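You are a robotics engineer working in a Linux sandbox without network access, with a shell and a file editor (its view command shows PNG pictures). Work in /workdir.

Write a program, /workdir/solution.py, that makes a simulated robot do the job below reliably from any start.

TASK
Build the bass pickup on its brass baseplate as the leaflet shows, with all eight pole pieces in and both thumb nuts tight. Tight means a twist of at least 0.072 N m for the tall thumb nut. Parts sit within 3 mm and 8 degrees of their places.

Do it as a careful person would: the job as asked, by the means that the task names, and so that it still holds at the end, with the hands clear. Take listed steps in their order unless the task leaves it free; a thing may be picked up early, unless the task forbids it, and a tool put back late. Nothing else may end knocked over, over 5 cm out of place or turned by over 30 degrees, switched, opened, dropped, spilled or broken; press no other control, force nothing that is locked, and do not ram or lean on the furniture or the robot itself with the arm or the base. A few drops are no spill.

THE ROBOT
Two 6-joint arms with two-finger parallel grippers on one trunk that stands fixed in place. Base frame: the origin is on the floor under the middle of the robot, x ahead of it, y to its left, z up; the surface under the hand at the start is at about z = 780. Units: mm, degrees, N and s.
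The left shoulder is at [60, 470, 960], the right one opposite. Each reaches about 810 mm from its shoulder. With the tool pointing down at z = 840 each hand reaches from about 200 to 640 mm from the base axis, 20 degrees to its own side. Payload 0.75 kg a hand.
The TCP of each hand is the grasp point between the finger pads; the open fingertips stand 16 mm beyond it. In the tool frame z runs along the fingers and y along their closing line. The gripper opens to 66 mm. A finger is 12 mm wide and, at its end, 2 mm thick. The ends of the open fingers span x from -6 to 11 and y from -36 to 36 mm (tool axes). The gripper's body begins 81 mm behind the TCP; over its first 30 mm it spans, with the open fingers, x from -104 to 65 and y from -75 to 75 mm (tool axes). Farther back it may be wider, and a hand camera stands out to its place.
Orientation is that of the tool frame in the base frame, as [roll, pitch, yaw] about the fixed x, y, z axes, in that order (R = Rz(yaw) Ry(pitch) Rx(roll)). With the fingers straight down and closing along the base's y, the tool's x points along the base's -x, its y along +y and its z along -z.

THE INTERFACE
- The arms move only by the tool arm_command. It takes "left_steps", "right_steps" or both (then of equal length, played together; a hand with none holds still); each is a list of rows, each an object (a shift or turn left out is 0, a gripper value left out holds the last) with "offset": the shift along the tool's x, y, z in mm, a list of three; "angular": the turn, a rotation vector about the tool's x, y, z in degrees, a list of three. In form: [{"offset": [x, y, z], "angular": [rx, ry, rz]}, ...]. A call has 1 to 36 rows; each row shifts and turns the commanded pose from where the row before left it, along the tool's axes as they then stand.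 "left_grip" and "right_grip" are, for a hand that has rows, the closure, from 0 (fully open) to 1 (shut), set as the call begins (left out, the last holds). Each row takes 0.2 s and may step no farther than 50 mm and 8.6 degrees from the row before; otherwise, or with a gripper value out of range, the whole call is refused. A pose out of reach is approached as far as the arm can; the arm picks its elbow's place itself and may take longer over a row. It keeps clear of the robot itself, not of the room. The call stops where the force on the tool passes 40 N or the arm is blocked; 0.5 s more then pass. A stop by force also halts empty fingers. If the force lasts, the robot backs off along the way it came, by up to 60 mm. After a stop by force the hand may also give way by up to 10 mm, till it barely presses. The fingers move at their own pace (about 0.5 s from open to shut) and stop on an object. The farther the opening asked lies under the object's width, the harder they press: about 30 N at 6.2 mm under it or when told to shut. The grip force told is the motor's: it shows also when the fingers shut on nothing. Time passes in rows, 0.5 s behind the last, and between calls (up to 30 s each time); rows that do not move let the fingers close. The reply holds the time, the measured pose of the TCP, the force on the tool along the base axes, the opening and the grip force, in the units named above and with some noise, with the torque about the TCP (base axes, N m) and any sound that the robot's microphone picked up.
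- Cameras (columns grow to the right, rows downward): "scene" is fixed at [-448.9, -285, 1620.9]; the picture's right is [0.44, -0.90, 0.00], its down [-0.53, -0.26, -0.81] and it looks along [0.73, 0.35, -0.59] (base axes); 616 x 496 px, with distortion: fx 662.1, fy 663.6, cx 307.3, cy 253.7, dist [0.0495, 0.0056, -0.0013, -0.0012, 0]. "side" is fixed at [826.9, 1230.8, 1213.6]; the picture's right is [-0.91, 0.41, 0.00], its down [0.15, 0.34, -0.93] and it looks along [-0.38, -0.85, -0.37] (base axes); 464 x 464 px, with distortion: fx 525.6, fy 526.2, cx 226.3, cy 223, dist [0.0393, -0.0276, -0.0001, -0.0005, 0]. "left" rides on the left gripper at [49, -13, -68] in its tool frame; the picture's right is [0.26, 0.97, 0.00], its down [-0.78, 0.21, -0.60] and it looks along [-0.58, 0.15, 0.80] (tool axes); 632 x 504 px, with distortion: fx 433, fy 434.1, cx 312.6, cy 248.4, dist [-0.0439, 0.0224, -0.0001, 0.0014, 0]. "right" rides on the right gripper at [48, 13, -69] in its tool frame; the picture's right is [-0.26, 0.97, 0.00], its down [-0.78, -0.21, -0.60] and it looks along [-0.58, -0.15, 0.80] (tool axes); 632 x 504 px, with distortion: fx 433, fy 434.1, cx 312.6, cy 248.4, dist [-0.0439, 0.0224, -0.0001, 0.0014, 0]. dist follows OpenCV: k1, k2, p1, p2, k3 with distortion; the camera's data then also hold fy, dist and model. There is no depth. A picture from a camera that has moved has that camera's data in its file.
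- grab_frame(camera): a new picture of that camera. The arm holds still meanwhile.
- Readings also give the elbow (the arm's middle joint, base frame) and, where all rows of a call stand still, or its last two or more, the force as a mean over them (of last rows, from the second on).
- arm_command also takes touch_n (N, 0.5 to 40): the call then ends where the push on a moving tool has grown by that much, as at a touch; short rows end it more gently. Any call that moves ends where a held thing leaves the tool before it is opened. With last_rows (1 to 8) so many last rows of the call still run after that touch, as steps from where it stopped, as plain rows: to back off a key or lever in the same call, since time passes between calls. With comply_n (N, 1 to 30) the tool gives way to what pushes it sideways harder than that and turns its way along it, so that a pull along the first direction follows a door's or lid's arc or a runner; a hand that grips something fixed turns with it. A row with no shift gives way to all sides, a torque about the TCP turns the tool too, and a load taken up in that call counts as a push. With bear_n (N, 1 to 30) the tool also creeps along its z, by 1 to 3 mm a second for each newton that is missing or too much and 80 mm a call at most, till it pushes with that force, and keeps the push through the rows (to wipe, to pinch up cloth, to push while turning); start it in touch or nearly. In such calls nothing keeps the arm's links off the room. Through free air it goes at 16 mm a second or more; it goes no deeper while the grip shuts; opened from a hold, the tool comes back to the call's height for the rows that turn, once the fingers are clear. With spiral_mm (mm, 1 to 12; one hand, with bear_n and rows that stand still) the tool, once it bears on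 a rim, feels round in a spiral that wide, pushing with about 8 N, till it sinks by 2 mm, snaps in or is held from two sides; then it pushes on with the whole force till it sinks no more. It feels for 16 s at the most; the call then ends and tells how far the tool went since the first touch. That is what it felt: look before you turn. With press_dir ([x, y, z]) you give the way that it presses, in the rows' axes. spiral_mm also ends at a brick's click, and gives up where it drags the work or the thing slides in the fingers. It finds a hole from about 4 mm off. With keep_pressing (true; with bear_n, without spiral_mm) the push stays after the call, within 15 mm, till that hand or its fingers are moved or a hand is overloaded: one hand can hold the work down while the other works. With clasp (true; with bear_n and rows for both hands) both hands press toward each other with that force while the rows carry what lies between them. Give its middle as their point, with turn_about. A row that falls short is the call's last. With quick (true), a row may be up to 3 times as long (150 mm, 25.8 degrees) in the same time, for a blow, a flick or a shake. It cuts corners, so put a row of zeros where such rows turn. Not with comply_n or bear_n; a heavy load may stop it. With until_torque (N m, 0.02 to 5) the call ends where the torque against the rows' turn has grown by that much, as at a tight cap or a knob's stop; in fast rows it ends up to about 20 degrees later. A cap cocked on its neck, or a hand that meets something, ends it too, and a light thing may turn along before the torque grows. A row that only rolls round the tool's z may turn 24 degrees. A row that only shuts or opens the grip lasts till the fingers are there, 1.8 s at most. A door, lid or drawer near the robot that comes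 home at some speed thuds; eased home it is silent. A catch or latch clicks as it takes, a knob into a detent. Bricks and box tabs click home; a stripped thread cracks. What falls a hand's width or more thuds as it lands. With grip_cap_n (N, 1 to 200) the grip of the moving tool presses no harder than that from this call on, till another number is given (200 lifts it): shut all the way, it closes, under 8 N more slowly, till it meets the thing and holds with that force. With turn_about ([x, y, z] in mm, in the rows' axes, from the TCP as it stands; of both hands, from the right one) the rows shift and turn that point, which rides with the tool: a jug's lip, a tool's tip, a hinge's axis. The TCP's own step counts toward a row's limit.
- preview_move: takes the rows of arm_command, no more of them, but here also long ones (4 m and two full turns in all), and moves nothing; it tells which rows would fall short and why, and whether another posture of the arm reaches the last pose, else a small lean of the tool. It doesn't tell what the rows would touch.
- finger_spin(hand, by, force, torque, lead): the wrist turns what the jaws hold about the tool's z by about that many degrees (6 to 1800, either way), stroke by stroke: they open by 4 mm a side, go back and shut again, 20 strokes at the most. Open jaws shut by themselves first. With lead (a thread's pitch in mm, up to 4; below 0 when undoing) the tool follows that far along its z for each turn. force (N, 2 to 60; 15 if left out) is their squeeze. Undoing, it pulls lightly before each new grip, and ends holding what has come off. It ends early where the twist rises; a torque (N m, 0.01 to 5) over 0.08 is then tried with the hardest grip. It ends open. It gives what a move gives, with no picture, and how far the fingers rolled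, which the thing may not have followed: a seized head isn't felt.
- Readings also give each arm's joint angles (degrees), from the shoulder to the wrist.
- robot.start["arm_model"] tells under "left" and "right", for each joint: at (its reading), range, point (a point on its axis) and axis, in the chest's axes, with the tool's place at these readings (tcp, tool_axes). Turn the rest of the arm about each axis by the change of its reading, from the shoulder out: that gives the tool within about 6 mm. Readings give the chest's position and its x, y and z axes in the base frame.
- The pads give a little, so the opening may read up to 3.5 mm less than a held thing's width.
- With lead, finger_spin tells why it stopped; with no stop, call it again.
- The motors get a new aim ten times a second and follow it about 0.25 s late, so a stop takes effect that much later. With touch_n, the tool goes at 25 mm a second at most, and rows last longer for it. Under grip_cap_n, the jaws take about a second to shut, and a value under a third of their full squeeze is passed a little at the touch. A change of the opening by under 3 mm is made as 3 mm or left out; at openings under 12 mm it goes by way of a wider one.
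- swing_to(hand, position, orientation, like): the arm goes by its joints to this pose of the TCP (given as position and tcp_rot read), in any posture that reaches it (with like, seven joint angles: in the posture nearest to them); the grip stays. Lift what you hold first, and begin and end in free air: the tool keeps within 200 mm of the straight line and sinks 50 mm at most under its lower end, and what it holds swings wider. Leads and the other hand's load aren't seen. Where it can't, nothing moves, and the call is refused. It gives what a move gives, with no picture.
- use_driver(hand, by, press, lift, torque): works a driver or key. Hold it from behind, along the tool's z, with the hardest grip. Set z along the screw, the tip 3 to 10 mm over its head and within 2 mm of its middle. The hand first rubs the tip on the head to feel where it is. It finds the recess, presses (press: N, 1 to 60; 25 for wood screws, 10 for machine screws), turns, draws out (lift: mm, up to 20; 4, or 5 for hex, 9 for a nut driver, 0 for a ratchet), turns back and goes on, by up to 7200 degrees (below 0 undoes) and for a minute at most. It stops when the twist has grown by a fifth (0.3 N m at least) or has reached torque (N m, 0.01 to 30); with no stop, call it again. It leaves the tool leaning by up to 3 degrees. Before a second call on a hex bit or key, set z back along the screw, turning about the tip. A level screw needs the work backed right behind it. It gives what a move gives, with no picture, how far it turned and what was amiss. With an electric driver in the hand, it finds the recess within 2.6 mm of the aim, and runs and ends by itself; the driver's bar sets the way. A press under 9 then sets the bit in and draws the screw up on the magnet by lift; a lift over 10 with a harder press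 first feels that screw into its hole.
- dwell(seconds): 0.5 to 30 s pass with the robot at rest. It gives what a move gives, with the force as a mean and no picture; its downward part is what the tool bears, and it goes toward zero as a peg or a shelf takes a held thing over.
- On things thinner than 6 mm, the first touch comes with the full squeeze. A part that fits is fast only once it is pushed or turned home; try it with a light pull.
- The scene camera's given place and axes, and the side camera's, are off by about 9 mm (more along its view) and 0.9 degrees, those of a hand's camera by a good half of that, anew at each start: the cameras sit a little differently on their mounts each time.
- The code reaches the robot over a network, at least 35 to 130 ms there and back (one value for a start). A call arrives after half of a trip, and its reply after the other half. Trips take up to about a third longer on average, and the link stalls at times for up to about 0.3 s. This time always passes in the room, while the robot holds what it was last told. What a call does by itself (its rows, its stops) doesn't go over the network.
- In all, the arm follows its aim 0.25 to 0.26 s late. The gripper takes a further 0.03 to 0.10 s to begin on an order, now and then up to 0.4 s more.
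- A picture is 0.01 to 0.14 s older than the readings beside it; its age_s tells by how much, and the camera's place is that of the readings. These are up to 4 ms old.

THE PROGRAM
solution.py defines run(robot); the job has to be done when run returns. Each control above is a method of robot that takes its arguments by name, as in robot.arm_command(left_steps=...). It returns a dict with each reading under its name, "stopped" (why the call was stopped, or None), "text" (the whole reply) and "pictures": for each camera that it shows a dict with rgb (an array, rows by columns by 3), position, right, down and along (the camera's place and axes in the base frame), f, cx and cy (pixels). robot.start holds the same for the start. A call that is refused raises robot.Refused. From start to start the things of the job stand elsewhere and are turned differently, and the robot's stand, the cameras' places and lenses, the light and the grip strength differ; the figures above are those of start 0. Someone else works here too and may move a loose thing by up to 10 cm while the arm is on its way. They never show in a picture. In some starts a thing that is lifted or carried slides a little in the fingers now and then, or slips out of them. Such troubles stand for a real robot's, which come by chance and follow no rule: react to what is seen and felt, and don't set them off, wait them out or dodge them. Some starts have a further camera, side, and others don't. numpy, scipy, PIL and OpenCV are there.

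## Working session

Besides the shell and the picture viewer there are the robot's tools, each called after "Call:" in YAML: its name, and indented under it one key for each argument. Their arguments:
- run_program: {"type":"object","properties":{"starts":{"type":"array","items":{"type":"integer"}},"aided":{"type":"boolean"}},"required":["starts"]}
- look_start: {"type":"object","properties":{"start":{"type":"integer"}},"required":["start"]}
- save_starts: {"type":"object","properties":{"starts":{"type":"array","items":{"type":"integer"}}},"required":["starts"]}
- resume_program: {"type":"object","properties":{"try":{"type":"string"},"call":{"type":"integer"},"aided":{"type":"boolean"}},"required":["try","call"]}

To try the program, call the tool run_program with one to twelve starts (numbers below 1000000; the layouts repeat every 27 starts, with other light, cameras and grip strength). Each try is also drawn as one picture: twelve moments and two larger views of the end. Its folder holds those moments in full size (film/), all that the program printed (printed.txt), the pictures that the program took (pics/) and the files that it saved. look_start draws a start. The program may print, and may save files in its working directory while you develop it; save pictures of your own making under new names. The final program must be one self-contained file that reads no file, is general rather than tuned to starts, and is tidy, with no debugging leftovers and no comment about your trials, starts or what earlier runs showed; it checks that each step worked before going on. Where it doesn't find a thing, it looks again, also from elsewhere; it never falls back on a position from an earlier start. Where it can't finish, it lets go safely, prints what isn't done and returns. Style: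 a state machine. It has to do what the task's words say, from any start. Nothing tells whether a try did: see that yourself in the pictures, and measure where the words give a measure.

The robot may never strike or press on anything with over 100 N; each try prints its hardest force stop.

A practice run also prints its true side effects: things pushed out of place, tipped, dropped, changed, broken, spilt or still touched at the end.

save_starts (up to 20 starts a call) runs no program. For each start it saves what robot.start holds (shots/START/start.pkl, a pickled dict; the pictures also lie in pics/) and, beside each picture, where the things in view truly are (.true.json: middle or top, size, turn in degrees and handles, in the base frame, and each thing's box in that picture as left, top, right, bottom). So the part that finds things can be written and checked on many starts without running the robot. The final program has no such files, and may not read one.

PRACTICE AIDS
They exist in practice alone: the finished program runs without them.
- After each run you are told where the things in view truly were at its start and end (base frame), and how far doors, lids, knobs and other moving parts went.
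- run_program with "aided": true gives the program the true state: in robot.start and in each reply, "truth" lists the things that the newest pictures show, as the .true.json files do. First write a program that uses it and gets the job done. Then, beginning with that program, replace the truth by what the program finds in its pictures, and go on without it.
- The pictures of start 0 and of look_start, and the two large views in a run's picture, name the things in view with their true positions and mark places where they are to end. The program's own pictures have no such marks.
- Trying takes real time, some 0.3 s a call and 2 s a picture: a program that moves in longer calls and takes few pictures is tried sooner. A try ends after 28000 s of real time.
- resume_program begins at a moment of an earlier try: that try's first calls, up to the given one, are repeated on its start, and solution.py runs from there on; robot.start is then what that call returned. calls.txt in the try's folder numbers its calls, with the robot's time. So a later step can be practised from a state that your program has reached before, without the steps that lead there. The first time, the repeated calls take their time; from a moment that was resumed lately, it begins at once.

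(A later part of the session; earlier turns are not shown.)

```bash
cd /workdir; cat src/3_vision.py; cat dev/k0.py
```

```text
# ---------------------------------------------------------------- pictures

BINS = 12


class Trace:
    """Edge samples as one picture shows them: points, pixels, and normals that point outward."""

    def __init__(self, points, pixels, normals, tones, lengths):
        self.points, self.pixels, self.normals, self.tones, self.lengths = points, pixels, normals, tones, lengths

    def __len__(self):
        return len(self.points)

    def bins(self, count=BINS, period=np.pi):
        return np.round(np.arctan2(self.normals[:, 1], self.normals[:, 0]) * count / period).astype(int) % count


class View:
    """A picture, the pose T of its camera, and the fingers in front of it."""

    def __init__(self, picture):
        self.rgb = np.asarray(picture["rgb"])[..., :3]
        self.focal = np.array([picture["f"], picture.get("fy", picture["f"])])
        self.centre = np.array([picture["cx"], picture["cy"]])
        self.lens = np.array(picture.get("dist", np.zeros(5)), float)
        axes = np.array([picture[name] for name in ("right", "down", "along")]).T
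        self.T = pose(Rotation.from_matrix(axes).as_matrix(), picture["position"])
        self.image = cv2.GaussianBlur(self.rgb.astype(np.float32), (0, 0), 0.6)
        self.fingers, self.mount = [], np.eye(4)

    @property
    def eye(self):
        return self.T[:3, 3]

    def depth(self, points):
        return (points - self.eye) @ self.T[:3, 2]

    def project(self, points):
        q = (points - self.eye) @ self.T[:3, :3]
        x, y = (np.clip(q[..., k] / np.maximum(q[..., 2], 1e-3), -1.5, 1.5) for k in (0, 1))
        k1, k2, p1, p2, k3 = self.lens
        r = x * x + y * y
        gain = 1 + r * (k1 + r * (k2 + r * k3))
        bent = [x * gain + 2 * p1 * x * y + p2 * (r + 2 * x * x), y * gain + p1 * (r + 2 * y * y) + 2 * p2 * x * y]
        return np.stack(bent, -1) * self.focal + self.centre

    def within(self, pixels, border=4):
        return ((pixels > border) & (pixels < np.array(self.rgb.shape[1::-1]) - 1 - border)).all(-1)

    def sees(self, points, others=(), margin=0.7):
        """Which points are in the picture and hidden neither by a finger nor by the (shape, pose) pairs."""
        seen = self.within(self.project(points)) & (self.depth(points) > 10)
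        tool = self.T @ inverse(self.mount)
        for hulls, T, grown in [(self.fingers, tool, margin)] + [(s.hulls, T, -0.3) for s, T in others]:
            back = inverse(T)
            eye, local = carry(back, self.eye[None])[0], carry(back, points)
            for hull in hulls:
                seen[seen] = ~hull.hides(eye, local[seen], grown)
        return seen

    def trace(self, shape, T, others=(), exact=True, margin=0.7):
        rows = shape.table[shape.table[:, 17] >= exact]
        rows = rows[self.sees(carry(T, rows[:, :3]), others, margin)]
        rows = rows[shape.showing(rows, carry(inverse(T), self.eye[None])[0])]
        points = carry(T, rows[:, :3])
        pixels = self.project(points)
        along = unit(self.project(points + 0.1 * rows[:, 3:6] @ T[:3, :3].T) - pixels)
        side = rows[:, 9:12] - rows[:, 6:9] * (rows[:, 9:12] * rows[:, 6:9]).sum(1, keepdims=True) / \
            (rows[:, 6:9] ** 2).sum(1, keepdims=True)
        outward = self.project(points + 0.1 * unit(side) @ T[:3, :3].T) - pixels
        normals = along[:, ::-1] * [-1, 1]
        normals *= np.where((normals * outward).sum(1) < 0, -1, 1)[:, None]
        return Trace(points, pixels, normals, rows[:, 12:15], rows[:, 15])

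    def nearest_edges(self, trace, reach):
        """For each sample, how far along its normal the picture has an edge (nan: none within reach)."""
        steps = np.arange(-reach - 1, reach + 1.1, 0.5)
        profile = 0
        for aside in (-1, 0, 1):
            start = trace.pixels + aside * trace.normals[:, ::-1] * [-1, 1]
            grid = (start[:, None] + steps[:, None] * trace.normals[:, None]).astype(np.float32)
            profile = profile + cv2.remap(self.image, grid[..., 0], grid[..., 1], cv2.INTER_CUBIC,
                                          borderMode=cv2.BORDER_REPLICATE) / 3
        slope = profile[:, 2:] - profile[:, :-2]
        power = np.where(trace.tones.any(1)[:, None], (slope * trace.tones[:, None]).sum(2), np.sqrt((slope ** 2).mean(2)))
        before, here, after, steps = power[:, :-2], power[:, 1:-1], power[:, 2:], steps[2:-2]
        merit = np.where((here >= before) & (here > after) & (here > 3), np.sqrt(np.abs(here)) * np.exp(-(steps / reach) ** 2), 0)
        best = (np.arange(len(merit)), merit.argmax(1))
        bend = np.minimum(before[best] - 2 * here[best] + after[best], -1e-6)
        return np.where(merit[best] > 0, steps[best[1]] + 0.25 * (before[best] - after[best]) / bend, np.nan)

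    def leverage(self, trace, pivot):
        """Pixels along each normal for a step of the thing: mm along and degrees about the axes."""
        slope = np.stack([((self.project(trace.points + 0.01 * e) - trace.pixels) * trace.normals).sum(1) for e in (X, Y, Z)], 1) * 100
        return np.c_[slope, np.radians(np.cross(trace.points - pivot, slope))]

    def edge_strength(self):
        """Thin edges: their strength from 0 to 1, and their direction as a bin."""
        level = 16 * np.sqrt(cv2.GaussianBlur(self.image, (0, 0), 0.6) + 8)
        gx, gy = cv2.Scharr(level, -1, 1, 0) / 32, cv2.Scharr(level, -1, 0, 1) / 32
        direction = 0.5 * np.arctan2(2 * (gx * gy).mean(2), (gx * gx - gy * gy).mean(2))
        size = np.sqrt((gx * gx + gy * gy).mean(2))
        v, u = np.indices(size.shape, np.float32)
        for sign in (-1, 1):
            beside = cv2.remap(size, u + sign * np.cos(direction), v + sign * np.sin(direction), cv2.INTER_LINEAR)
            peak = size >= beside if sign < 0 else peak & (size >= beside)
        floor = 0.8 + 2 * np.percentile(size, 30)
        return peak * np.clip(size / floor - 1, 0, 1), np.round(direction * BINS / np.pi).astype(int) % BINS


class Fit:
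    """A measured pose, what the pictures tell about it, and how many samples met an edge."""

    def __init__(self, T, information, seen, met):
        self.T, self.information, self.seen, self.met = T, information, seen, met
        self.share = met / max(seen, 1)
        self.merit = met - 0.5 * seen


def fit_pose(views, shape, T, prior, reaches, others=(), expected=None, pivot=None, margin=0.7):
    """Moves a shape until its edges lie on those of the pictures.

    prior is the information about the step from the expected pose, taken about the pivot.
    """
    expected = T if expected is None else expected
    handle = np.eye(4) if pivot is None else inverse(expected) @ shift(*pivot)
    for reach in reaches:
        levers, misses, seen = [np.zeros((0, 6))], [np.zeros(0)], 0
        for view in views:
            trace = view.trace(shape, T, others, margin=margin)
            if len(trace):
                miss = view.nearest_edges(trace, reach)
                found = np.isfinite(miss)
                levers.append(view.leverage(trace, (T @ handle)[:3, 3])[found])
                misses.append(miss[found])
                seen += len(trace)
        levers, misses = np.vstack(levers), np.concatenate(misses)
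        pull, step, noise = prior @ difference(T @ handle, expected @ handle), np.zeros(6), max(reach / 3, 0.6)
        for scale in (2.0, 1.0, 0.7, 0.7):
            weights = 1 / (1 + ((misses - levers @ step) / (scale * noise)) ** 2) / noise ** 2
            information = levers.T @ (levers * weights[:, None])
            step = np.linalg.solve(information + prior, levers.T @ (weights * misses) + pull)
        T = nudge(T @ handle, step) @ inverse(handle)
    return Fit(T, information, seen, int((np.abs(misses - levers @ step) < 1.0).sum()))


def bench_guesses(view, span):
    """Poses of the bench that bring its outline onto the borders between blue and wood."""
    image, trace = view.image, view.trace(BENCH, np.eye(4))
    if len(trace) < 30:
        return []
    warmth = cv2.GaussianBlur(np.clip(warm(image) / 0.06, -1, 1), (0, 0), 1.5)[::2, ::2]
    gx, gy = cv2.Sobel(warmth, -1, 1, 0), cv2.Sobel(warmth, -1, 0, 1)
    size, pad = np.hypot(gx, gy) + 1e-6, span // 2 + 40
    votes = [np.maximum((gx * np.cos(a) + gy * np.sin(a)) / size, 0) ** 8 * np.minimum(size / 2.5, 1)
             for a in np.arange(24, dtype=np.float32) * np.pi / 12]
    votes = [np.pad(cv2.GaussianBlur(cv2.dilate(v, np.ones((3, 3))), (0, 0), 1), pad) for v in votes]
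    bins = (trace.bins(24, 2 * np.pi) + np.where(trace.tones[:, 0] < 0, 12, 0)) % 24
    middle, matches = trace.pixels.mean(0), []
    for roll in (-6, -3, 0, 3, 6):
        for scale in (0.9, 0.95, 1, 1.05, 1.1):
            pixels = (trace.pixels - middle) @ turn(Z, roll)[:2, :2].T * scale + middle
            total = np.zeros((span + 1, span + 1), np.float32)
            for (u, v), b in zip(np.round(pixels / 2).astype(int) + pad - span // 2, bins):
                total += votes[b][v:v + span + 1, u:u + span + 1]
            best = np.unravel_index(total.argmax(), total.shape)
            matches.append((total[best], pixels + 2 * (np.array(best[::-1]) - span // 2)))
    guesses = []
    for _, pixels in sorted(matches, key=lambda m: -m[0])[:6]:
        T = shift(*view.eye)
        for _ in range(3):
            points = carry(T @ shift(*-view.eye), trace.points)
            now = view.project(points)
            levers = np.vstack([view.leverage(Trace(points, now, np.tile(n, (len(now), 1)), None, None), T[:3, 3]) for n in np.eye(2)])
            damping = spread(T, 12.0, 4.0) * 500
            pull = damping @ difference(T, shift(*view.eye))
            T = nudge(T, np.linalg.solve(levers.T @ levers + damping, levers.T @ (pixels - now).T.ravel() + pull))
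        guesses.append(T @ shift(*-view.eye))
    return guesses


def warm(image):
    """Below zero on the blue board, above it on wood and brass."""
    return (image[..., 0] - image[..., 2]) / (image.sum(-1) + 20)


def find_bench(views):
    """Roughly where the baseplate is in the base frame, from the pattern of blue and wood."""
    cell, reach = 5, np.array([150, 300])
    x, y = np.meshgrid(*[np.arange(-r, r + 1, cell) for r in reach], indexing="ij")

    def inside(box):
        return (x > box[0]) & (x < box[1]) & (y > box[2]) & (y < box[3])

    pattern = np.where(inside(BOARD) & ~inside(FRAME) & ~inside(BLOCK), -1, 1).astype(np.float32)
    used = (x < 115).astype(np.float32)
    corner = np.array([240, -340]) - reach
    x, y = np.meshgrid(np.arange(corner[0], 800, cell), np.arange(corner[1], 760, cell), indexing="ij")
    points, total = np.stack([x, y, np.full(x.shape, BOARD_Z)], -1), 0
    for view in views:
        pixels = view.project(points).astype(np.float32)
        colour = cv2.remap(cv2.GaussianBlur(view.image, (0, 0), 1), pixels[..., 0], pixels[..., 1], cv2.INTER_LINEAR)
        valid = (view.within(pixels) & (view.depth(points) > 50) & (colour.max(-1) > 60)).astype(np.float32)
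        value = np.clip(warm(colour), -0.15, 0.25) * valid

        def summed(a, b):
            return cv2.matchTemplate(a, b, cv2.TM_CCORR)

        n = summed(valid, used) + 1
        mean_value, mean_pattern = summed(value, used) / n, summed(valid, pattern * used) / n
        joint = summed(value, pattern * used) / n - mean_value * mean_pattern
        variances = np.maximum(summed(value ** 2, used) / n - mean_value ** 2, 1e-3) * np.maximum(1 - mean_pattern ** 2, 0.3)
        total = total + cv2.GaussianBlur(np.maximum(joint, 0) ** 2 / variances * np.sqrt(n / used.sum()), (0, 0), 2)
    best = np.unravel_index(total.argmax(), total.shape)
    return np.r_[corner + reach + cell * np.array(best), 0.0], total[best]

import numpy as np, pickle, time
from scipy.spatial.transform import Rotation as Rot
def rpy(a): return Rot.from_euler('xyz',a,degrees=True).as_matrix()
DOWN=np.diag([-1.,1,-1])
def Rx(a): return Rot.from_euler('x',a,degrees=True).as_matrix()
def Rz(a): return Rot.from_euler('z',a,degrees=True).as_matrix()
def Ry(a): return Rot.from_euler('y',a,degrees=True).as_matrix()
SG={'left':-1,'right':1}
SH={'left':np.array([60,470,960.]),'right':np.array([60,-470,960.])}
TT=np.array([[0,0,1],[0,1,0],[-1,0,0.]])
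LT=199.7
def fk(h,a):
    R=Rz(a[0])@Ry(a[1]); e=SH[h]+R@[59.55,0,300]
    R=R@Ry(a[2]-90); w=e+R@[300,0,0]
    R=R@Rx(a[3])@Ry(a[4])@Rx(a[5])@TT
    return w+R[:,2]*LT,R
def ik(h,p,R):
    w=p-R[:,2]*LT-SH[h]; a1=np.degrees(np.arctan2(w[1],w[0])); r=np.hypot(w[0],w[1]); d=np.hypot(r,w[2])
    U=np.hypot(59.55,300)
    if d>U+300-1: return None
    el=np.degrees(np.arctan2(w[2],r)+np.arccos((U*U+d*d-9e4)/(2*U*d)))
    a2=90-el-np.degrees(np.arctan2(59.55,300))
    a3=180-np.degrees(np.arccos((U*U+9e4-d*d)/(2*U*300)))+np.degrees(np.arctan2(59.55,300))
    M=(Rz(a1)@Ry(a2+a3-90)).T@R@TT.T
    a5=np.degrees(np.arccos(M[0,0])); a4=np.degrees(np.arctan2(M[1,0],-M[2,0])); a6=np.degrees(np.arctan2(M[0,1],M[0,2]))
    return np.array([a1,a2,a3,a4,a5,a6])
def joints(h,r):
    q=np.array(r[h+'_joint angles'])[[0,1,3,4,5,6]]; s=SG[h]
    return q*[s,1,1,s,1,s]
```

View /workdir/start0/pics/000_scene.png

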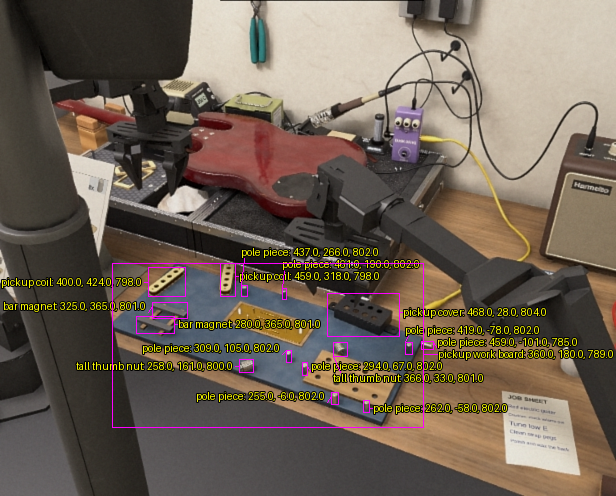

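View /workdir/start0/pics/000_right.png

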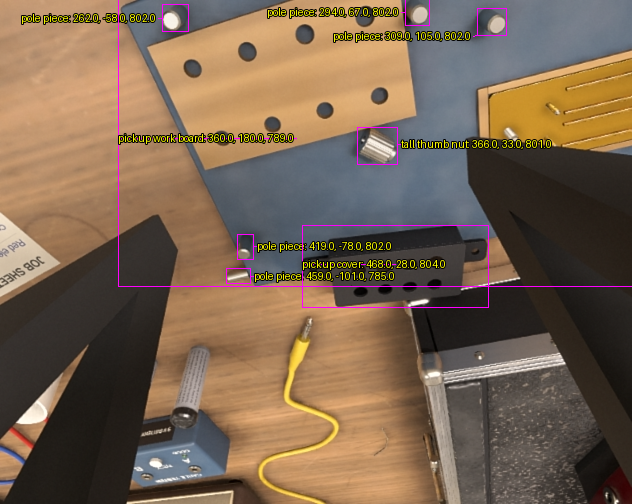

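```bash
cd /workdir; cat dev/e1.py dev/a5.py dev/t1.py tab.py; python tab.py 0 1 5; ls runs runs/005_start0 | head -30
```

```text
log=[]
def run(robot):
    s=robot.start
    cmd={h:(np.array(s[h+'_position']),rpy(s[h+'_tcp_rot'])) for h in('left','right')}
    last={}
    def move(h,p,R,grip=None,still=1,tag='',**kw):
        p0,R0=cmd[h]; p=np.array(p,float)
        a,b=ik(h,p0,R0),ik(h,p,R)
        n=1
        while True:
            P=[fk(h,a+(b-a)*k/n) for k in range(n+1)]
            rows=[{'offset':list(A[1].T@(B[0]-A[0])),'angular':list(np.degrees(Rot.from_matrix(A[1].T@B[1]).as_rotvec()))} for A,B in zip(P,P[1:])]
            if all(np.linalg.norm(r['offset'])<140 and np.linalg.norm(r['angular'])<20 for r in rows) and all(np.linalg.norm(r['offset'])<60 for r in rows): break
            n+=1
        rows+=[{'offset':[0,0,0]}]*still
        A={h+'_steps':rows}
        if grip is not None:A[h+'_grip']=grip
        if any(np.linalg.norm(r['offset'])>49 or np.linalg.norm(r.get('angular',[0]))>8.5 for r in rows): A['quick']=True
        r=robot.arm_command(**A,**kw)
        cmd[h]=(p,R); last['r']=r
        log.append(('move',h,tag,p,R,{k:v for k,v in r.items() if k not in('truth','text')}))
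        return r
    def pic(h,tag):
        r=robot.grab_frame(camera=h); log.append(('pic',h,tag,r['pictures'][h],{k:v for k,v in last['r'].items() if k not in('truth','text')}))
    m=[t['centre'] for t in s['truth'] if t['name']=='bar magnet']
    B=np.mean(m,0)+[57.5,-185,0]; B[2]=792
    P=B+[20,0,2]
    h=min(SH,key=lambda h:np.linalg.norm(SH[h]-P)); o='left' if h=='right' else 'right'
    log.append(('board',B,h))
    move(o,[220,-SG[o]*280,1020],DOWN)
    rng=np.random.default_rng(int(s['left_position'][0]*10))
    ca=np.array([-.58,-.15*SG[h],.8]); cp=np.array([49,13*SG[h],-68])
    az=np.degrees(np.arctan2(*(P-SH[h])[1::-1]))
    body=np.array([[x,y,z] for x in(-110,65) for y in(-75,75) for z in(-81,-140)]+[[0,36,16],[0,-36,16],[0,0,-200]])
    def ok(p,R):
        a=ik(h,p,R)
        if a is None or abs(a[5])>168 or abs(a[3])>80 or not 25<a[4]<120 or a[2]<30 or a[1]>68: return None
        q=p+body@R.T
        if q[:,2].min()<835 or ((q[:,0]>B[0]+130)&(q[:,2]<950)).any() or (q[:,1]>B[1]+280).any(): return None
        return a
    V=[]
    while len(V)<30:
        R=Rz(az)@Ry(rng.uniform(-40,15))@Rx(rng.uniform(-25,25))@Rz(rng.uniform(-170,170))@DOWN
        far=len(V)>=18
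        tgt=P+(rng.uniform(-1,1,3)*[60,180,0] if far else rng.uniform(-1,1,3)*[8,15,0])
        d=R@(ca+[.18,0,.13]); d/=np.linalg.norm(d)
        if d[2]>-.65: continue
        p=tgt-d*(rng.uniform(220,330) if far else rng.uniform(125,200))-R@cp
        a=ok(p,R)
        if a is not None: V.append((a[5],p,R))
    V.sort(key=lambda v:v[0])
    move(h,[cmd[h][0][0],cmd[h][0][1],1020],cmd[h][1])
    move(h,V[0][1]+[0,0,60],V[0][2])
    for _,p,R in V:
        move(h,p,R,still=2); pic(h,'view')
    R=Rz(az)@Ry(-15)@Rz(60)@DOWN
    p=P+[0,0,70]
    move(h,p+[0,0,60],R); move(h,p,R,tag='step0'); pic(h,'step')
    for k in range(4):
        r=robot.dwell(seconds=1.0); last['r']=r; log.append(('move',h,'dwell',p,R,{k:v for k,v in r.items() if k not in('truth','text')}))
    pic(h,'step')
    for ax in (Rz(az)[:,0],Rz(az)[:,1],np.array([0,0,1.])):
        for k,d in enumerate([2,4,6,8,6,4,2,0,-2,-4,-6,-8,-4,0]):
            move(h,p+ax*d,R,still=0,tag='step')
            if k in(3,7,11,13): pic(h,'step')
    move(h,p+[0,0,100],R)
    pickle.dump(log,open('log.pkl','wb'))
from v0 import *
from scipy.optimize import least_squares
F=pickle.load(open('dev/fit0.pkl','rb'))
def mount(h):
    s=SG[h]; R=orth(np.array([[-.2562*s,-.7758,-.5766],[.9666,-.2057*s,-.1527*s],[0,-.5964,.8027]])); return np.array([48,12.8*s,-69.1]),R
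def chain(h,a,dl=np.zeros(4)):
    R1=Rz(a[0]); R2=R1@Ry(a[1]); e=SH[h]+R2@[59.55+dl[0],0,300+dl[1]]; R3=R2@Ry(a[2]-90); w=e+R3@[300+dl[2],0,0]; R4=R3@Rx(a[3]); R5=R4@Ry(a[4]); R=R5@Rx(a[5])@TT
    return w+R[:,2]*(LT+dl[3]),R,np.array([[0,0,1],R1[:,1],R1[:,1],R3[:,0],R4[:,1],R5[:,0]]),np.array([SH[h],SH[h],e,w,w,w])
def torque(h,a):
    p,R,ax,o=chain(h,a)
    ms=[(.79,o[1]+.69*(o[2]-o[1]),2),(.32,o[2]+.35*(o[3]-o[2]),3),(.41,o[2]+.84*(o[3]-o[2]),4),(.115,o[3]+R[:,2]*47,5),(.6,o[3]+R@[-8,0,105],6)]
    return np.array([sum(m*ax[j]@np.cross(c-o[j],[0,0,-9.81e-3]) for m,c,k in ms if j<k) for j in range(6)])
def readq(h,r):
    a=joints(h,r); p=np.array(r[h+'_position']); Rr=rpy(r[h+'_tcp_rot'])
    P,R,ax,o=chain(h,a); J=np.r_[np.cross(ax,P-o).T*np.pi/180/.12,ax.T/.04,np.eye(6)/.035]
    return a+np.linalg.lstsq(J,np.r_[(p-P)/.12,np.degrees(Rot.from_matrix(Rr@R.T).as_rotvec())/.04,np.zeros(6)],rcond=None)[0]
def run(s,use):
    L=pickle.load(open(f'runs/005_start{s}/log.pkl','rb')); h=L[0][2]; S=[]; 
    qs=[]; 
    for e in L:
        if e[0]=='move' and e[1]==h: qs.append((readq(h,e[5]),ik(h,e[3],e[4])))
        if e[0]=='pic': S.append((qs[-1][0],np.sign(qs[-1][0]-qs[-2][0]),qs[-1][1]-qs[-1][0]))
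    G=[o for o in F if o[0]==s]; mp,mR=mount(h); T=[torque(h,x[0]) for x in S]
    names=dict(off=6,mt=3,mr=3,bt=3,br=3,comp=6,dir=6,gain=6,dl=4,err=6,sgn=6,sin=6,cos=6)
    def un(x):
        d={k:np.zeros(n) for k,n in names.items()}; i=0
        for k in use: d[k]=x[i:i+names[k]]; i+=names[k]
        return d
    def res(x,raw=False):
        d=un(x); out=[]
        for o,(q,dr,er),tq in zip(G,S,T):
            p,R,_,_=chain(h,q+d['off']+d['comp']*tq+d['dir']*dr+d['gain']*q/100+d['err']*er+d['sgn']*np.tanh(tq/.05)+d['sin']*np.sin(np.radians(q))+d['cos']*np.cos(np.radians(q)),d['dl'])
            Rb=rv(np.radians(d['br'])); t=Rb@(p+R@(mp+d['mt'])-SH[h])+SH[h]+d['bt']-o[4]; Rc=Rb@R@rv(np.radians(d['mr']))@mR
            e=np.r_[t-o[6],Rot.from_matrix(Rc@o[5].T).as_rotvec()]
            out.append(np.r_[e[:3],np.degrees(e[3:])])
        out=np.array(out)
        return out if raw else np.r_[(out/[.3,.3,.3,.08,.08,.08]).ravel(),x/5]
    r=least_squares(res,np.zeros(sum(names[k] for k in use)),loss='soft_l1'); e=res(r.x,True)
    print(s,use,'rms',np.sqrt((e[:30]**2).mean(0)),'steps',e[30:].std(0)); return un(r.x),e
if __name__=='__main__':
  for use in (['off','mt','mr'],['off','mt','mr','comp'],['off','mt','mr','comp','bt','br'],['off','mt','mr','comp','dir'],['off','mt','mr','comp','sgn'],['off','mt','mr','comp','err'],['off','mt','mr','comp','gain']):
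    for s in (0,3):
        d,e=run(s,use); print('    ',*[f'{k} {d[k]}' for k in use])
import sys,pickle,json,time; sys.path.insert(0,'/workdir')
for f in ('1_geom','2_shapes','3_vision'): exec(open(f'src/{f}.py').read())
np.set_printoptions(suppress=True,linewidth=200,precision=2)
E=[]
for s in range(40):
    d=pickle.load(open(f'shots/{s}/start.pkl','rb')); th=[t for f in('scene','side','left','right') for t in json.load(open(f'shots/{s}/pics/000_{f}.true.json'))['things']]
    m=np.array([t['centre'] for t in th if t['name']=='bar magnet']); O=np.array([m[:,0].min()+100,m[0,1]-185,0])
    o,q=find_bench([View(d['pictures'][k]) for k in('scene','left','right')]); o2,q2=find_bench([View(d['pictures'][k]) for k in('scene',)]); E.append(np.r_[(o-O)[:2],q,(o2-O)[:2],q2])
E=np.array(E); print(E.T.round(1)); print(len(BENCH.table),len(BENCH.hulls))
d=pickle.load(open(f'shots/3/start.pkl','rb')); v=View(d['pictures']['scene'])
for x in (140,160,180,200): print(x,v.project(np.array([[x,0,833.],[x,470,833]])).round())
import json,glob,pickle,sys
import numpy as np
for s in map(int,sys.argv[1:]):
    d=pickle.load(open(f'shots/{s}/start.pkl','rb'))
    th={}
    for f in glob.glob(f'shots/{s}/pics/*.true.json'):
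        for t in json.load(open(f))['things']:
            th[(t['name'],tuple(t['centre']))]=t
    print('== start',s,list(d['pictures']),'L',d['left_position'],'R',d['right_position'],'scene',d['pictures']['scene']['position'], d['chest position'])
    for k in sorted(th):
        t=th[k]; print('  ',t['name'],t['centre'],t['size'],t['yaw'],t['tilt'],t['foot_top_z'],{a:b for a,b in t.items() if a not in('name','centre','size','yaw','tilt','foot_top_z','box')} or '')
== start 0 ['scene', 'right', 'left', 'side'] L [384.5, 402.7, 1034.2] R [288.1, 4.5, 997.0] scene [-448.9 -285.  1620.9] [0.1, 0.0, 959.9]
   bar magnet [280.0, 365.0, 801.0] [74.0, 12.0, 7.0] -90.0 0 [798.0, 805.0] 
   bar magnet [325.0, 365.0, 801.0] [74.0, 12.0, 7.0] -90.0 0 [798.0, 805.0] 
   pickup coil [400.0, 424.0, 798.0] [92.0, 22.0, 13.0] 173.0 0 [792.0, 805.0] 
   pickup coil [459.0, 318.0, 798.0] [92.0, 22.0, 13.0] -156.0 0 [792.0, 805.0] 
   pickup cover [468.0, 28.0, 804.0] [146.0, 52.0, 24.0] 83.0 0 [792.0, 815.0] 
   pickup work board [360.0, 180.0, 789.0] [540.0, 220.0, 18.0] -90.0 0 [780.0, 798.0] 
   pole piece [255.0, -6.0, 802.0] [10.0, 10.0, 20.0] 87.0 0 [792.0, 812.0] 
   pole piece [262.0, -58.0, 802.0] [10.0, 10.0, 20.0] -105.0 0 [792.0, 812.0] 
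   pole piece [294.0, 67.0, 802.0] [10.0, 10.0, 20.0] -164.0 0 [792.0, 812.0] 
   pole piece [309.0, 105.0, 802.0] [10.0, 10.0, 20.0] -19.0 0 [792.0, 812.0] 
   pole piece [419.0, -78.0, 802.0] [10.0, 10.0, 20.0] 19.0 0 [792.0, 812.0] 
   pole piece [437.0, 266.0, 802.0] [10.0, 10.0, 20.0] 0.0 0 [792.0, 812.0] 
   pole piece [459.0, -101.0, 785.0] [10.0, 10.0, 20.0] 2.0 90 [779.0, 790.0] 
   pole piece [461.0, 190.0, 802.0] [10.0, 10.0, 20.0] 8.0 0 [792.0, 812.0] 
   tall thumb nut [258.0, 161.0, 800.0] [18.0, 18.0, 22.0] -127.0 90 [789.0, 812.0] 
   tall thumb nut [366.0, 33.0, 801.0] [18.0, 18.0, 22.0] 138.0 90 [791.0, 811.0] 
== start 1 ['scene', 'right', 'left', 'side'] L [378.2, 174.0, 998.7] R [268.1, -105.2, 1072.1] scene [ 507.3 -736.9 1246.4] [-0.1, 0.2, 960.1]
   bar magnet [280.0, 215.0, 801.0] [74.0, 12.0, 7.0] -90.0 0 [798.0, 805.0] 
   bar magnet [325.0, 215.0, 801.0] [74.0, 12.0, 7.0] -90.0 0 [798.0, 805.0] 
   cover screw [602.0, 92.0, 928.0] [6.0, 6.0, 13.0] -90.0 0 [922.0, 935.0] 
   pickup coil [300.0, 100.0, 798.0] [92.0, 22.0, 13.0] -116.0 0 [792.0, 805.0] 
   pickup coil [491.0, 182.0, 791.0] [92.0, 22.0, 13.0] -86.0 90 [780.0, 802.0] 
   pickup cover [448.0, -242.0, 800.0] [146.0, 52.0, 24.0] -123.0 12 [778.0, 821.0] 
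   pole piece [244.0, 32.0, 790.0] [10.0, 10.0, 20.0] 18.0 0 [780.0, 800.0] 
   pole piece [295.0, -50.0, 802.0] [10.0, 10.0, 20.0] 110.0 0 [792.0, 812.0] 
   pole piece [314.0, -238.0, 802.0] [10.0, 10.0, 20.0] -179.0 0 [792.0, 812.0] 
   pole piece [373.0, -79.0, 802.0] [10.0, 10.0, 20.0] 137.0 0 [792.0, 812.0] 
   pole piece [450.0, -120.0, 802.0] [10.0, 10.0, 20.0] 161.0 0 [792.0, 812.0] 
   pole piece [455.0, -27.0, 802.0] [10.0, 10.0, 20.0] -30.0 0 [792.0, 812.0] 
   pole piece [460.0, -79.0, 802.0] [10.0, 10.0, 20.0] -160.0 0 [792.0, 812.0] 
   pole piece [489.0, -126.0, 785.0] [10.0, 10.0, 20.0] 94.0 90 [778.0, 791.0] 
   tall thumb nut [361.0, 139.0, 801.0] [18.0, 18.0, 22.0] 6.0 90 [792.0, 810.0] 
   tall thumb nut [463.0, 29.0, 801.0] [18.0, 18.0, 22.0] -5.0 90 [792.0, 810.0] 
== start 5 ['scene', 'right', 'left', 'side'] L [324.1, 264.6, 1128.6] R [352.9, -8.1, 996.5] scene [ 296.2 -639.2 1115.7] [-0.1, 0.1, 960.3]
   bar magnet [280.0, 315.0, 801.0] [74.0, 12.0, 7.0] -90.0 0 [798.0, 805.0] 
   bar magnet [325.0, 315.0, 801.0] [74.0, 12.0, 7.0] -90.0 0 [798.0, 805.0] 
   pickup baseplate [380.0, 130.0, 800.0] [150.0, 54.0, 17.0] -90.0 0 [792.0, 809.0] 
   pickup coil [449.0, 362.0, 798.0] [92.0, 22.0, 13.0] -164.0 0 [792.0, 805.0] 
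   pickup coil [453.0, 289.0, 798.0] [92.0, 22.0, 13.0] 28.0 0 [792.0, 805.0] 
   pickup cover [420.0, -55.0, 804.0] [146.0, 52.0, 24.0] -90.0 0 [792.0, 815.0] 
   pole piece [238.0, -86.0, 790.0] [10.0, 10.0, 20.0] -133.0 0 [780.0, 800.0] 
   pole piece [317.0, 171.0, 802.0] [10.0, 10.0, 20.0] 10.0 0 [792.0, 812.0] 
   pole piece [368.0, -23.0, 802.0] [10.0, 10.0, 20.0] -151.0 0 [792.0, 812.0] 
   pole piece [433.0, 86.0, 802.0] [10.0, 10.0, 20.0] -81.0 0 [792.0, 812.0] 
   pole piece [438.0, 190.0, 802.0] [10.0, 10.0, 20.0] 140.0 0 [792.0, 812.0] 
   pole piece [449.0, 156.0, 802.0] [10.0, 10.0, 20.0] 77.0 0 [792.0, 812.0] 
   pole piece [469.0, -133.0, 802.0] [10.0, 10.0, 20.0] 66.0 0 [792.0, 812.0] 
   pole piece [479.0, 86.0, 790.0] [10.0, 10.0, 20.0] 20.0 0 [780.0, 800.0] 
   tall thumb nut [236.0, -31.0, 791.0] [18.0, 18.0, 22.0] 129.0 180 [780.0, 802.0] 
   tall thumb nut [287.0, 206.0, 801.0] [18.0, 18.0, 22.0] 97.0 90 [792.0, 810.0] 
runs:
002_start1
004_start0
005_start0
005_start10
005_start3
005_start9

runs/005_start0:
calls.txt
film
film.png
log.pkl
pics
printed.txt
solution.py
```

```bash
cd /workdir; ls -t v | head -60; ls runs/004_start0/pics runs/002_start1/pics | head -60
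```

```text
a.png
b.png
m1.png
runs/002_start1/pics:
000_left.json
000_left.png
000_right.json
000_right.png
000_scene.json
000_scene.png
000_side.json
000_side.png

runs/004_start0/pics:
000_left.json
000_left.png
000_right.json
000_right.png
000_scene.json
000_scene.png
000_side.json
000_side.png
003_left.json
003_left.png
006_left.json
006_left.png
008_left.json
008_left.png
010_left.json
010_left.png
013_left.json
013_left.png
015_left.json
015_left.png
018_left.json
018_left.png
020_left.json
020_left.png
022_left.json
022_left.png
025_left.json
025_left.png
030_right.json
030_right.png
032_right.json
032_right.png
034_right.json
034_right.png
```

```bash
cd /workdir; cat mont.py; python mont.py v/a.png 4 474 runs/004_start0/pics/0{03,06,08,10,13,15,18,20,22,25}_left.png runs/004_start0/pics/03{0,2}_right.png
```

```text
import sys,cv2,numpy as np
def mont(ims,cols,out,w=None):
    ims=[cv2.imread(i) if isinstance(i,str) else i for i in ims]
    if w: ims=[cv2.resize(i,(w,int(i.shape[0]*w/i.shape[1])),interpolation=cv2.INTER_AREA if w<i.shape[1] else cv2.INTER_CUBIC) for i in ims]
    H=max(i.shape[0] for i in ims);W=max(i.shape[1] for i in ims)
    rows=(len(ims)+cols-1)//cols
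    M=np.zeros((rows*H,cols*W,3),np.uint8)
    for k,i in enumerate(ims):
        M[k//cols*H:k//cols*H+i.shape[0],k%cols*W:k%cols*W+i.shape[1]]=i
    cv2.imwrite(out,M)
if __name__=='__main__':
    mont(sys.argv[4:],int(sys.argv[2]),sys.argv[1],int(sys.argv[3]) or None)
```

View /workdir/v/a.png

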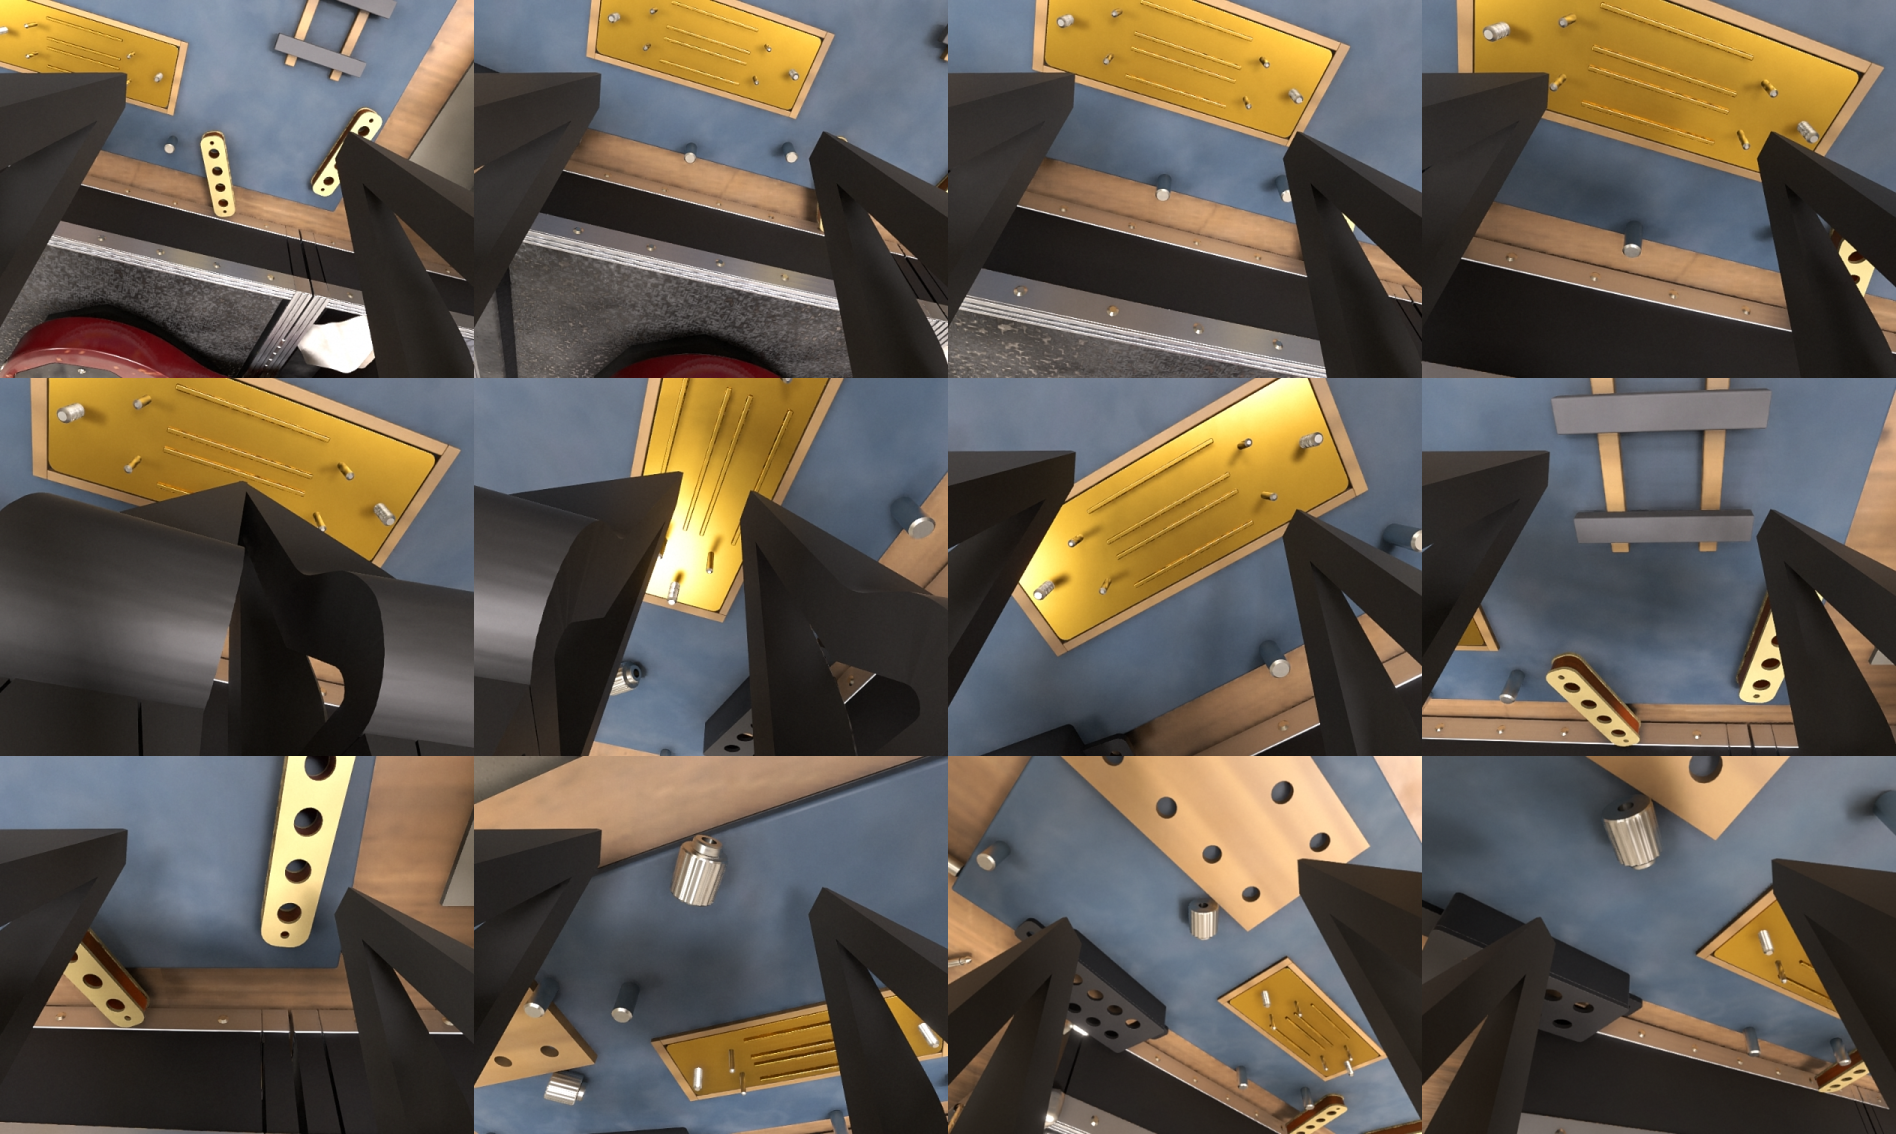

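```bash
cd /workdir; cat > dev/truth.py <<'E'
import json,glob,numpy as np
def things(s):
    th={}
    for f in glob.glob(f'/workdir/shots/{s}/pics/*.true.json'):
        for t in json.load(open(f))['things']: th[(t['name'],tuple(t['centre']))]=t
    th=[th[k] for k in sorted(th)]
    m=np.array([t['centre'] for t in th if t['name']=='bar magnet']); O=np.array([m[:,0].min()+100,m[0,1]-185,0])
    return O,th
E
python - <<'E'
import sys; sys.path.insert(0,'dev')
from truth import *
for s in range(40):
    O,th=things(s)
    d=lambda p:[int(np.hypot(p[0]-60,p[1]-y)) for y in(470,-470)]
    odd=[(t['name'].split()[-1][:3] if 'pole' not in t['name'] else 'pol',int(t['centre'][0]-O[0]),int(t['centre'][1]-O[1]),int(t['centre'][2]),int(t['yaw']),t['tilt']) for t in th if t['name'] in('pole piece','tall thumb nut','pickup coil','pickup cover') and (t['tilt'] or 'nut' in t['name'])]
    print(s,O[:2],min(d(O+[0,64,0])),min(d(O)),min(d(O-[0,64,0])),' '.join('%s(%d,%d,%d,y%d,t%d)'%o for o in odd))
E
```

```text
0 [380. 180.] 391 431 477 pol(79,-281,785,y2,t90) nut(-122,-19,800,y-127,t90) nut(-14,-147,801,y138,t90)
1 [380.  30.] 493 544 540 coi(111,152,791,y-86,t90) cov(68,-272,800,y-123,t12) pol(109,-156,785,y94,t90) nut(-19,109,801,y6,t90) nut(83,-1,801,y-5,t90)
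2 [480. 180.] 476 510 549 nut(-121,-102,801,y0,t90) nut(-59,-293,788,y-103,t90)
3 [430. -70.] 593 544 499 pol(101,-53,785,y-87,t90) pol(112,130,785,y88,t90) nut(-108,55,801,y90,t90) nut(104,-112,788,y-85,t90)
4 [380. 130.] 422 466 515 coi(92,165,798,y53,t19) cov(92,-208,804,y16,t10) nut(-145,-107,788,y174,t90) nut(-43,266,800,y46,t90)
5 [380. 130.] 422 466 515 nut(-144,-161,791,y129,t180) nut(-93,76,801,y97,t90)
6 [430. -70.] 593 544 499 cov(96,-121,802,y85,t23) pol(-152,-207,785,y89,t90) nut(-114,-18,800,y-85,t90) nut(9,-132,800,y-178,t90)
7 [380. 130.] 422 466 515 cov(89,-260,798,y40,t14) nut(-118,-78,800,y4,t90) nut(-72,-10,800,y65,t90)
8 [380. -20.] 532 552 501 nut(-162,-230,788,y120,t90) nut(119,-59,788,y-56,t90)
9 [480. -20.] 598 615 570 cov(81,-281,798,y15,t15) pol(-143,-54,785,y90,t90) pol(-90,-282,785,y5,t90) nut(-86,-106,800,y-62,t90) nut(99,105,788,y-3,t90)
10 [480.  80.] 531 573 618 nut(-124,-25,800,y-31,t90) nut(9,261,800,y-17,t90)
11 [430.  30.] 527 574 571 cov(63,-274,800,y176,t13) nut(-155,-164,788,y-169,t90) nut(68,126,801,y-130,t90)
12 [380.  80.] 456 504 555 pol(-150,-37,785,y-96,t90) nut(-110,-297,788,y-105,t90) nut(-91,249,801,y-40,t90)
13 [380. -20.] 532 552 501 cov(103,-232,802,y-47,t10) nut(-149,-206,788,y109,t90) nut(70,-65,801,y-98,t90)
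14 [430. 180.] 433 470 512 pol(101,-11,785,y-91,t90) nut(-90,-35,803,y-90,t0) nut(5,108,801,y-4,t90)
15 [430. 180.] 433 470 512 pol(101,-247,785,y-85,t90) pol(101,-90,785,y-96,t90) nut(-133,-283,788,y-177,t90) nut(-11,-174,801,y2,t90)
16 [380.  80.] 456 504 555 cov(45,-275,803,y112,t9) pol(-31,-283,785,y180,t90) pol(103,92,785,y90,t90) nut(-90,-286,788,y-24,t90) nut(-48,-108,800,y-94,t90)
17 [380. -20.] 532 552 501 coi(93,190,798,y120,t21) cov(101,-156,803,y90,t5) pol(-140,-17,785,y97,t90) pol(-96,-280,785,y-2,t90) nut(-54,34,800,y-23,t90) nut(20,114,800,y70,t90)
18 [430. 180.] 433 470 512 pol(-87,-283,785,y6,t90) pol(-38,-281,785,y-180,t90) nut(-143,13,791,y168,t56) nut(52,88,801,y-166,t90)
19 [380.  30.] 493 544 540 coi(94,196,797,y122,t19) pol(-140,-266,785,y90,t90) pol(70,-290,785,y-173,t90) pol(102,-40,785,y94,t90) nut(-157,-179,788,y154,t90) nut(-125,51,800,y21,t90)
20 [380. 130.] 422 466 515 coi(100,106,794,y101,t25) pol(-150,-156,785,y88,t90) pol(-140,-84,785,y90,t90) pol(100,-151,785,y89,t90) nut(-145,-22,788,y140,t90) nut(-144,160,791,y-178,t60)
21 [430.  30.] 527 574 571 pol(-93,-280,785,y1,t90) nut(38,197,800,y-149,t90) nut(84,-3,800,y-148,t90)
22 [480. -20.] 598 615 570 nut(-10,97,800,y-131,t90) nut(-7,250,800,y-99,t90)
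23 [480. -20.] 598 615 570 pol(103,98,785,y87,t90) nut(-2,192,801,y-117,t90) nut(32,-129,801,y-42,t90)
24 [430. -70.] 593 544 499 pol(-142,211,785,y-98,t90) nut(-108,-54,801,y-67,t90) nut(60,102,801,y172,t90)
25 [430.  80.] 493 537 585 cov(92,-223,804,y-30,t10) nut(-149,68,788,y-171,t90) nut(-15,-105,800,y8,t90)
26 [480. 130.] 502 540 582 cov(97,-231,803,y42,t11) nut(-148,244,788,y-174,t90) nut(-13,-111,801,y-60,t90)
27 [380. 180.] 391 431 477 pol(79,-281,785,y2,t90) nut(-122,-19,800,y-127,t90) nut(-14,-147,801,y138,t90)
28 [380.  30.] 493 544 540 coi(111,152,791,y-86,t90) cov(68,-272,800,y-123,t12) pol(109,-156,785,y94,t90) nut(-19,109,801,y6,t90) nut(83,-1,801,y-5,t90)
29 [480. 180.] 476 510 549 nut(-121,-102,801,y0,t90) nut(-59,-293,788,y-103,t90)
30 [430. -70.] 593 544 499 pol(101,-53,785,y-87,t90) pol(112,130,785,y88,t90) nut(-108,55,801,y90,t90) nut(104,-112,788,y-85,t90)
31 [380. 130.] 422 466 515 coi(92,165,798,y53,t19) cov(92,-208,804,y16,t10) nut(-145,-107,788,y174,t90) nut(-43,266,800,y46,t90)
32 [380. 130.] 422 466 515 nut(-144,-161,791,y129,t180) nut(-93,76,801,y97,t90)
33 [430. -70.] 593 544 499 cov(96,-121,802,y85,t23) pol(-152,-207,785,y89,t90) nut(-114,-18,800,y-85,t90) nut(9,-132,800,y-178,t90)
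34 [380. 130.] 422 466 515 cov(89,-260,798,y40,t14) nut(-118,-78,800,y4,t90) nut(-72,-10,800,y65,t90)
35 [380. -20.] 532 552 501 nut(-162,-230,788,y120,t90) nut(119,-59,788,y-56,t90)
36 [480. -20.] 598 615 570 cov(81,-281,798,y15,t15) pol(-143,-54,785,y90,t90) pol(-90,-282,785,y5,t90) nut(-86,-106,800,y-62,t90) nut(99,105,788,y-3,t90)
37 [480.  80.] 531 573 618 nut(-124,-25,800,y-31,t90) nut(9,261,800,y-17,t90)
38 [430.  30.] 527 574 571 cov(63,-274,800,y176,t13) nut(-155,-164,788,y-169,t90) nut(68,126,801,y-130,t90)
39 [380.  80.] 456 504 555 pol(-150,-37,785,y-96,t90) nut(-110,-297,788,y-105,t90) nut(-91,249,801,y-40,t90)
```

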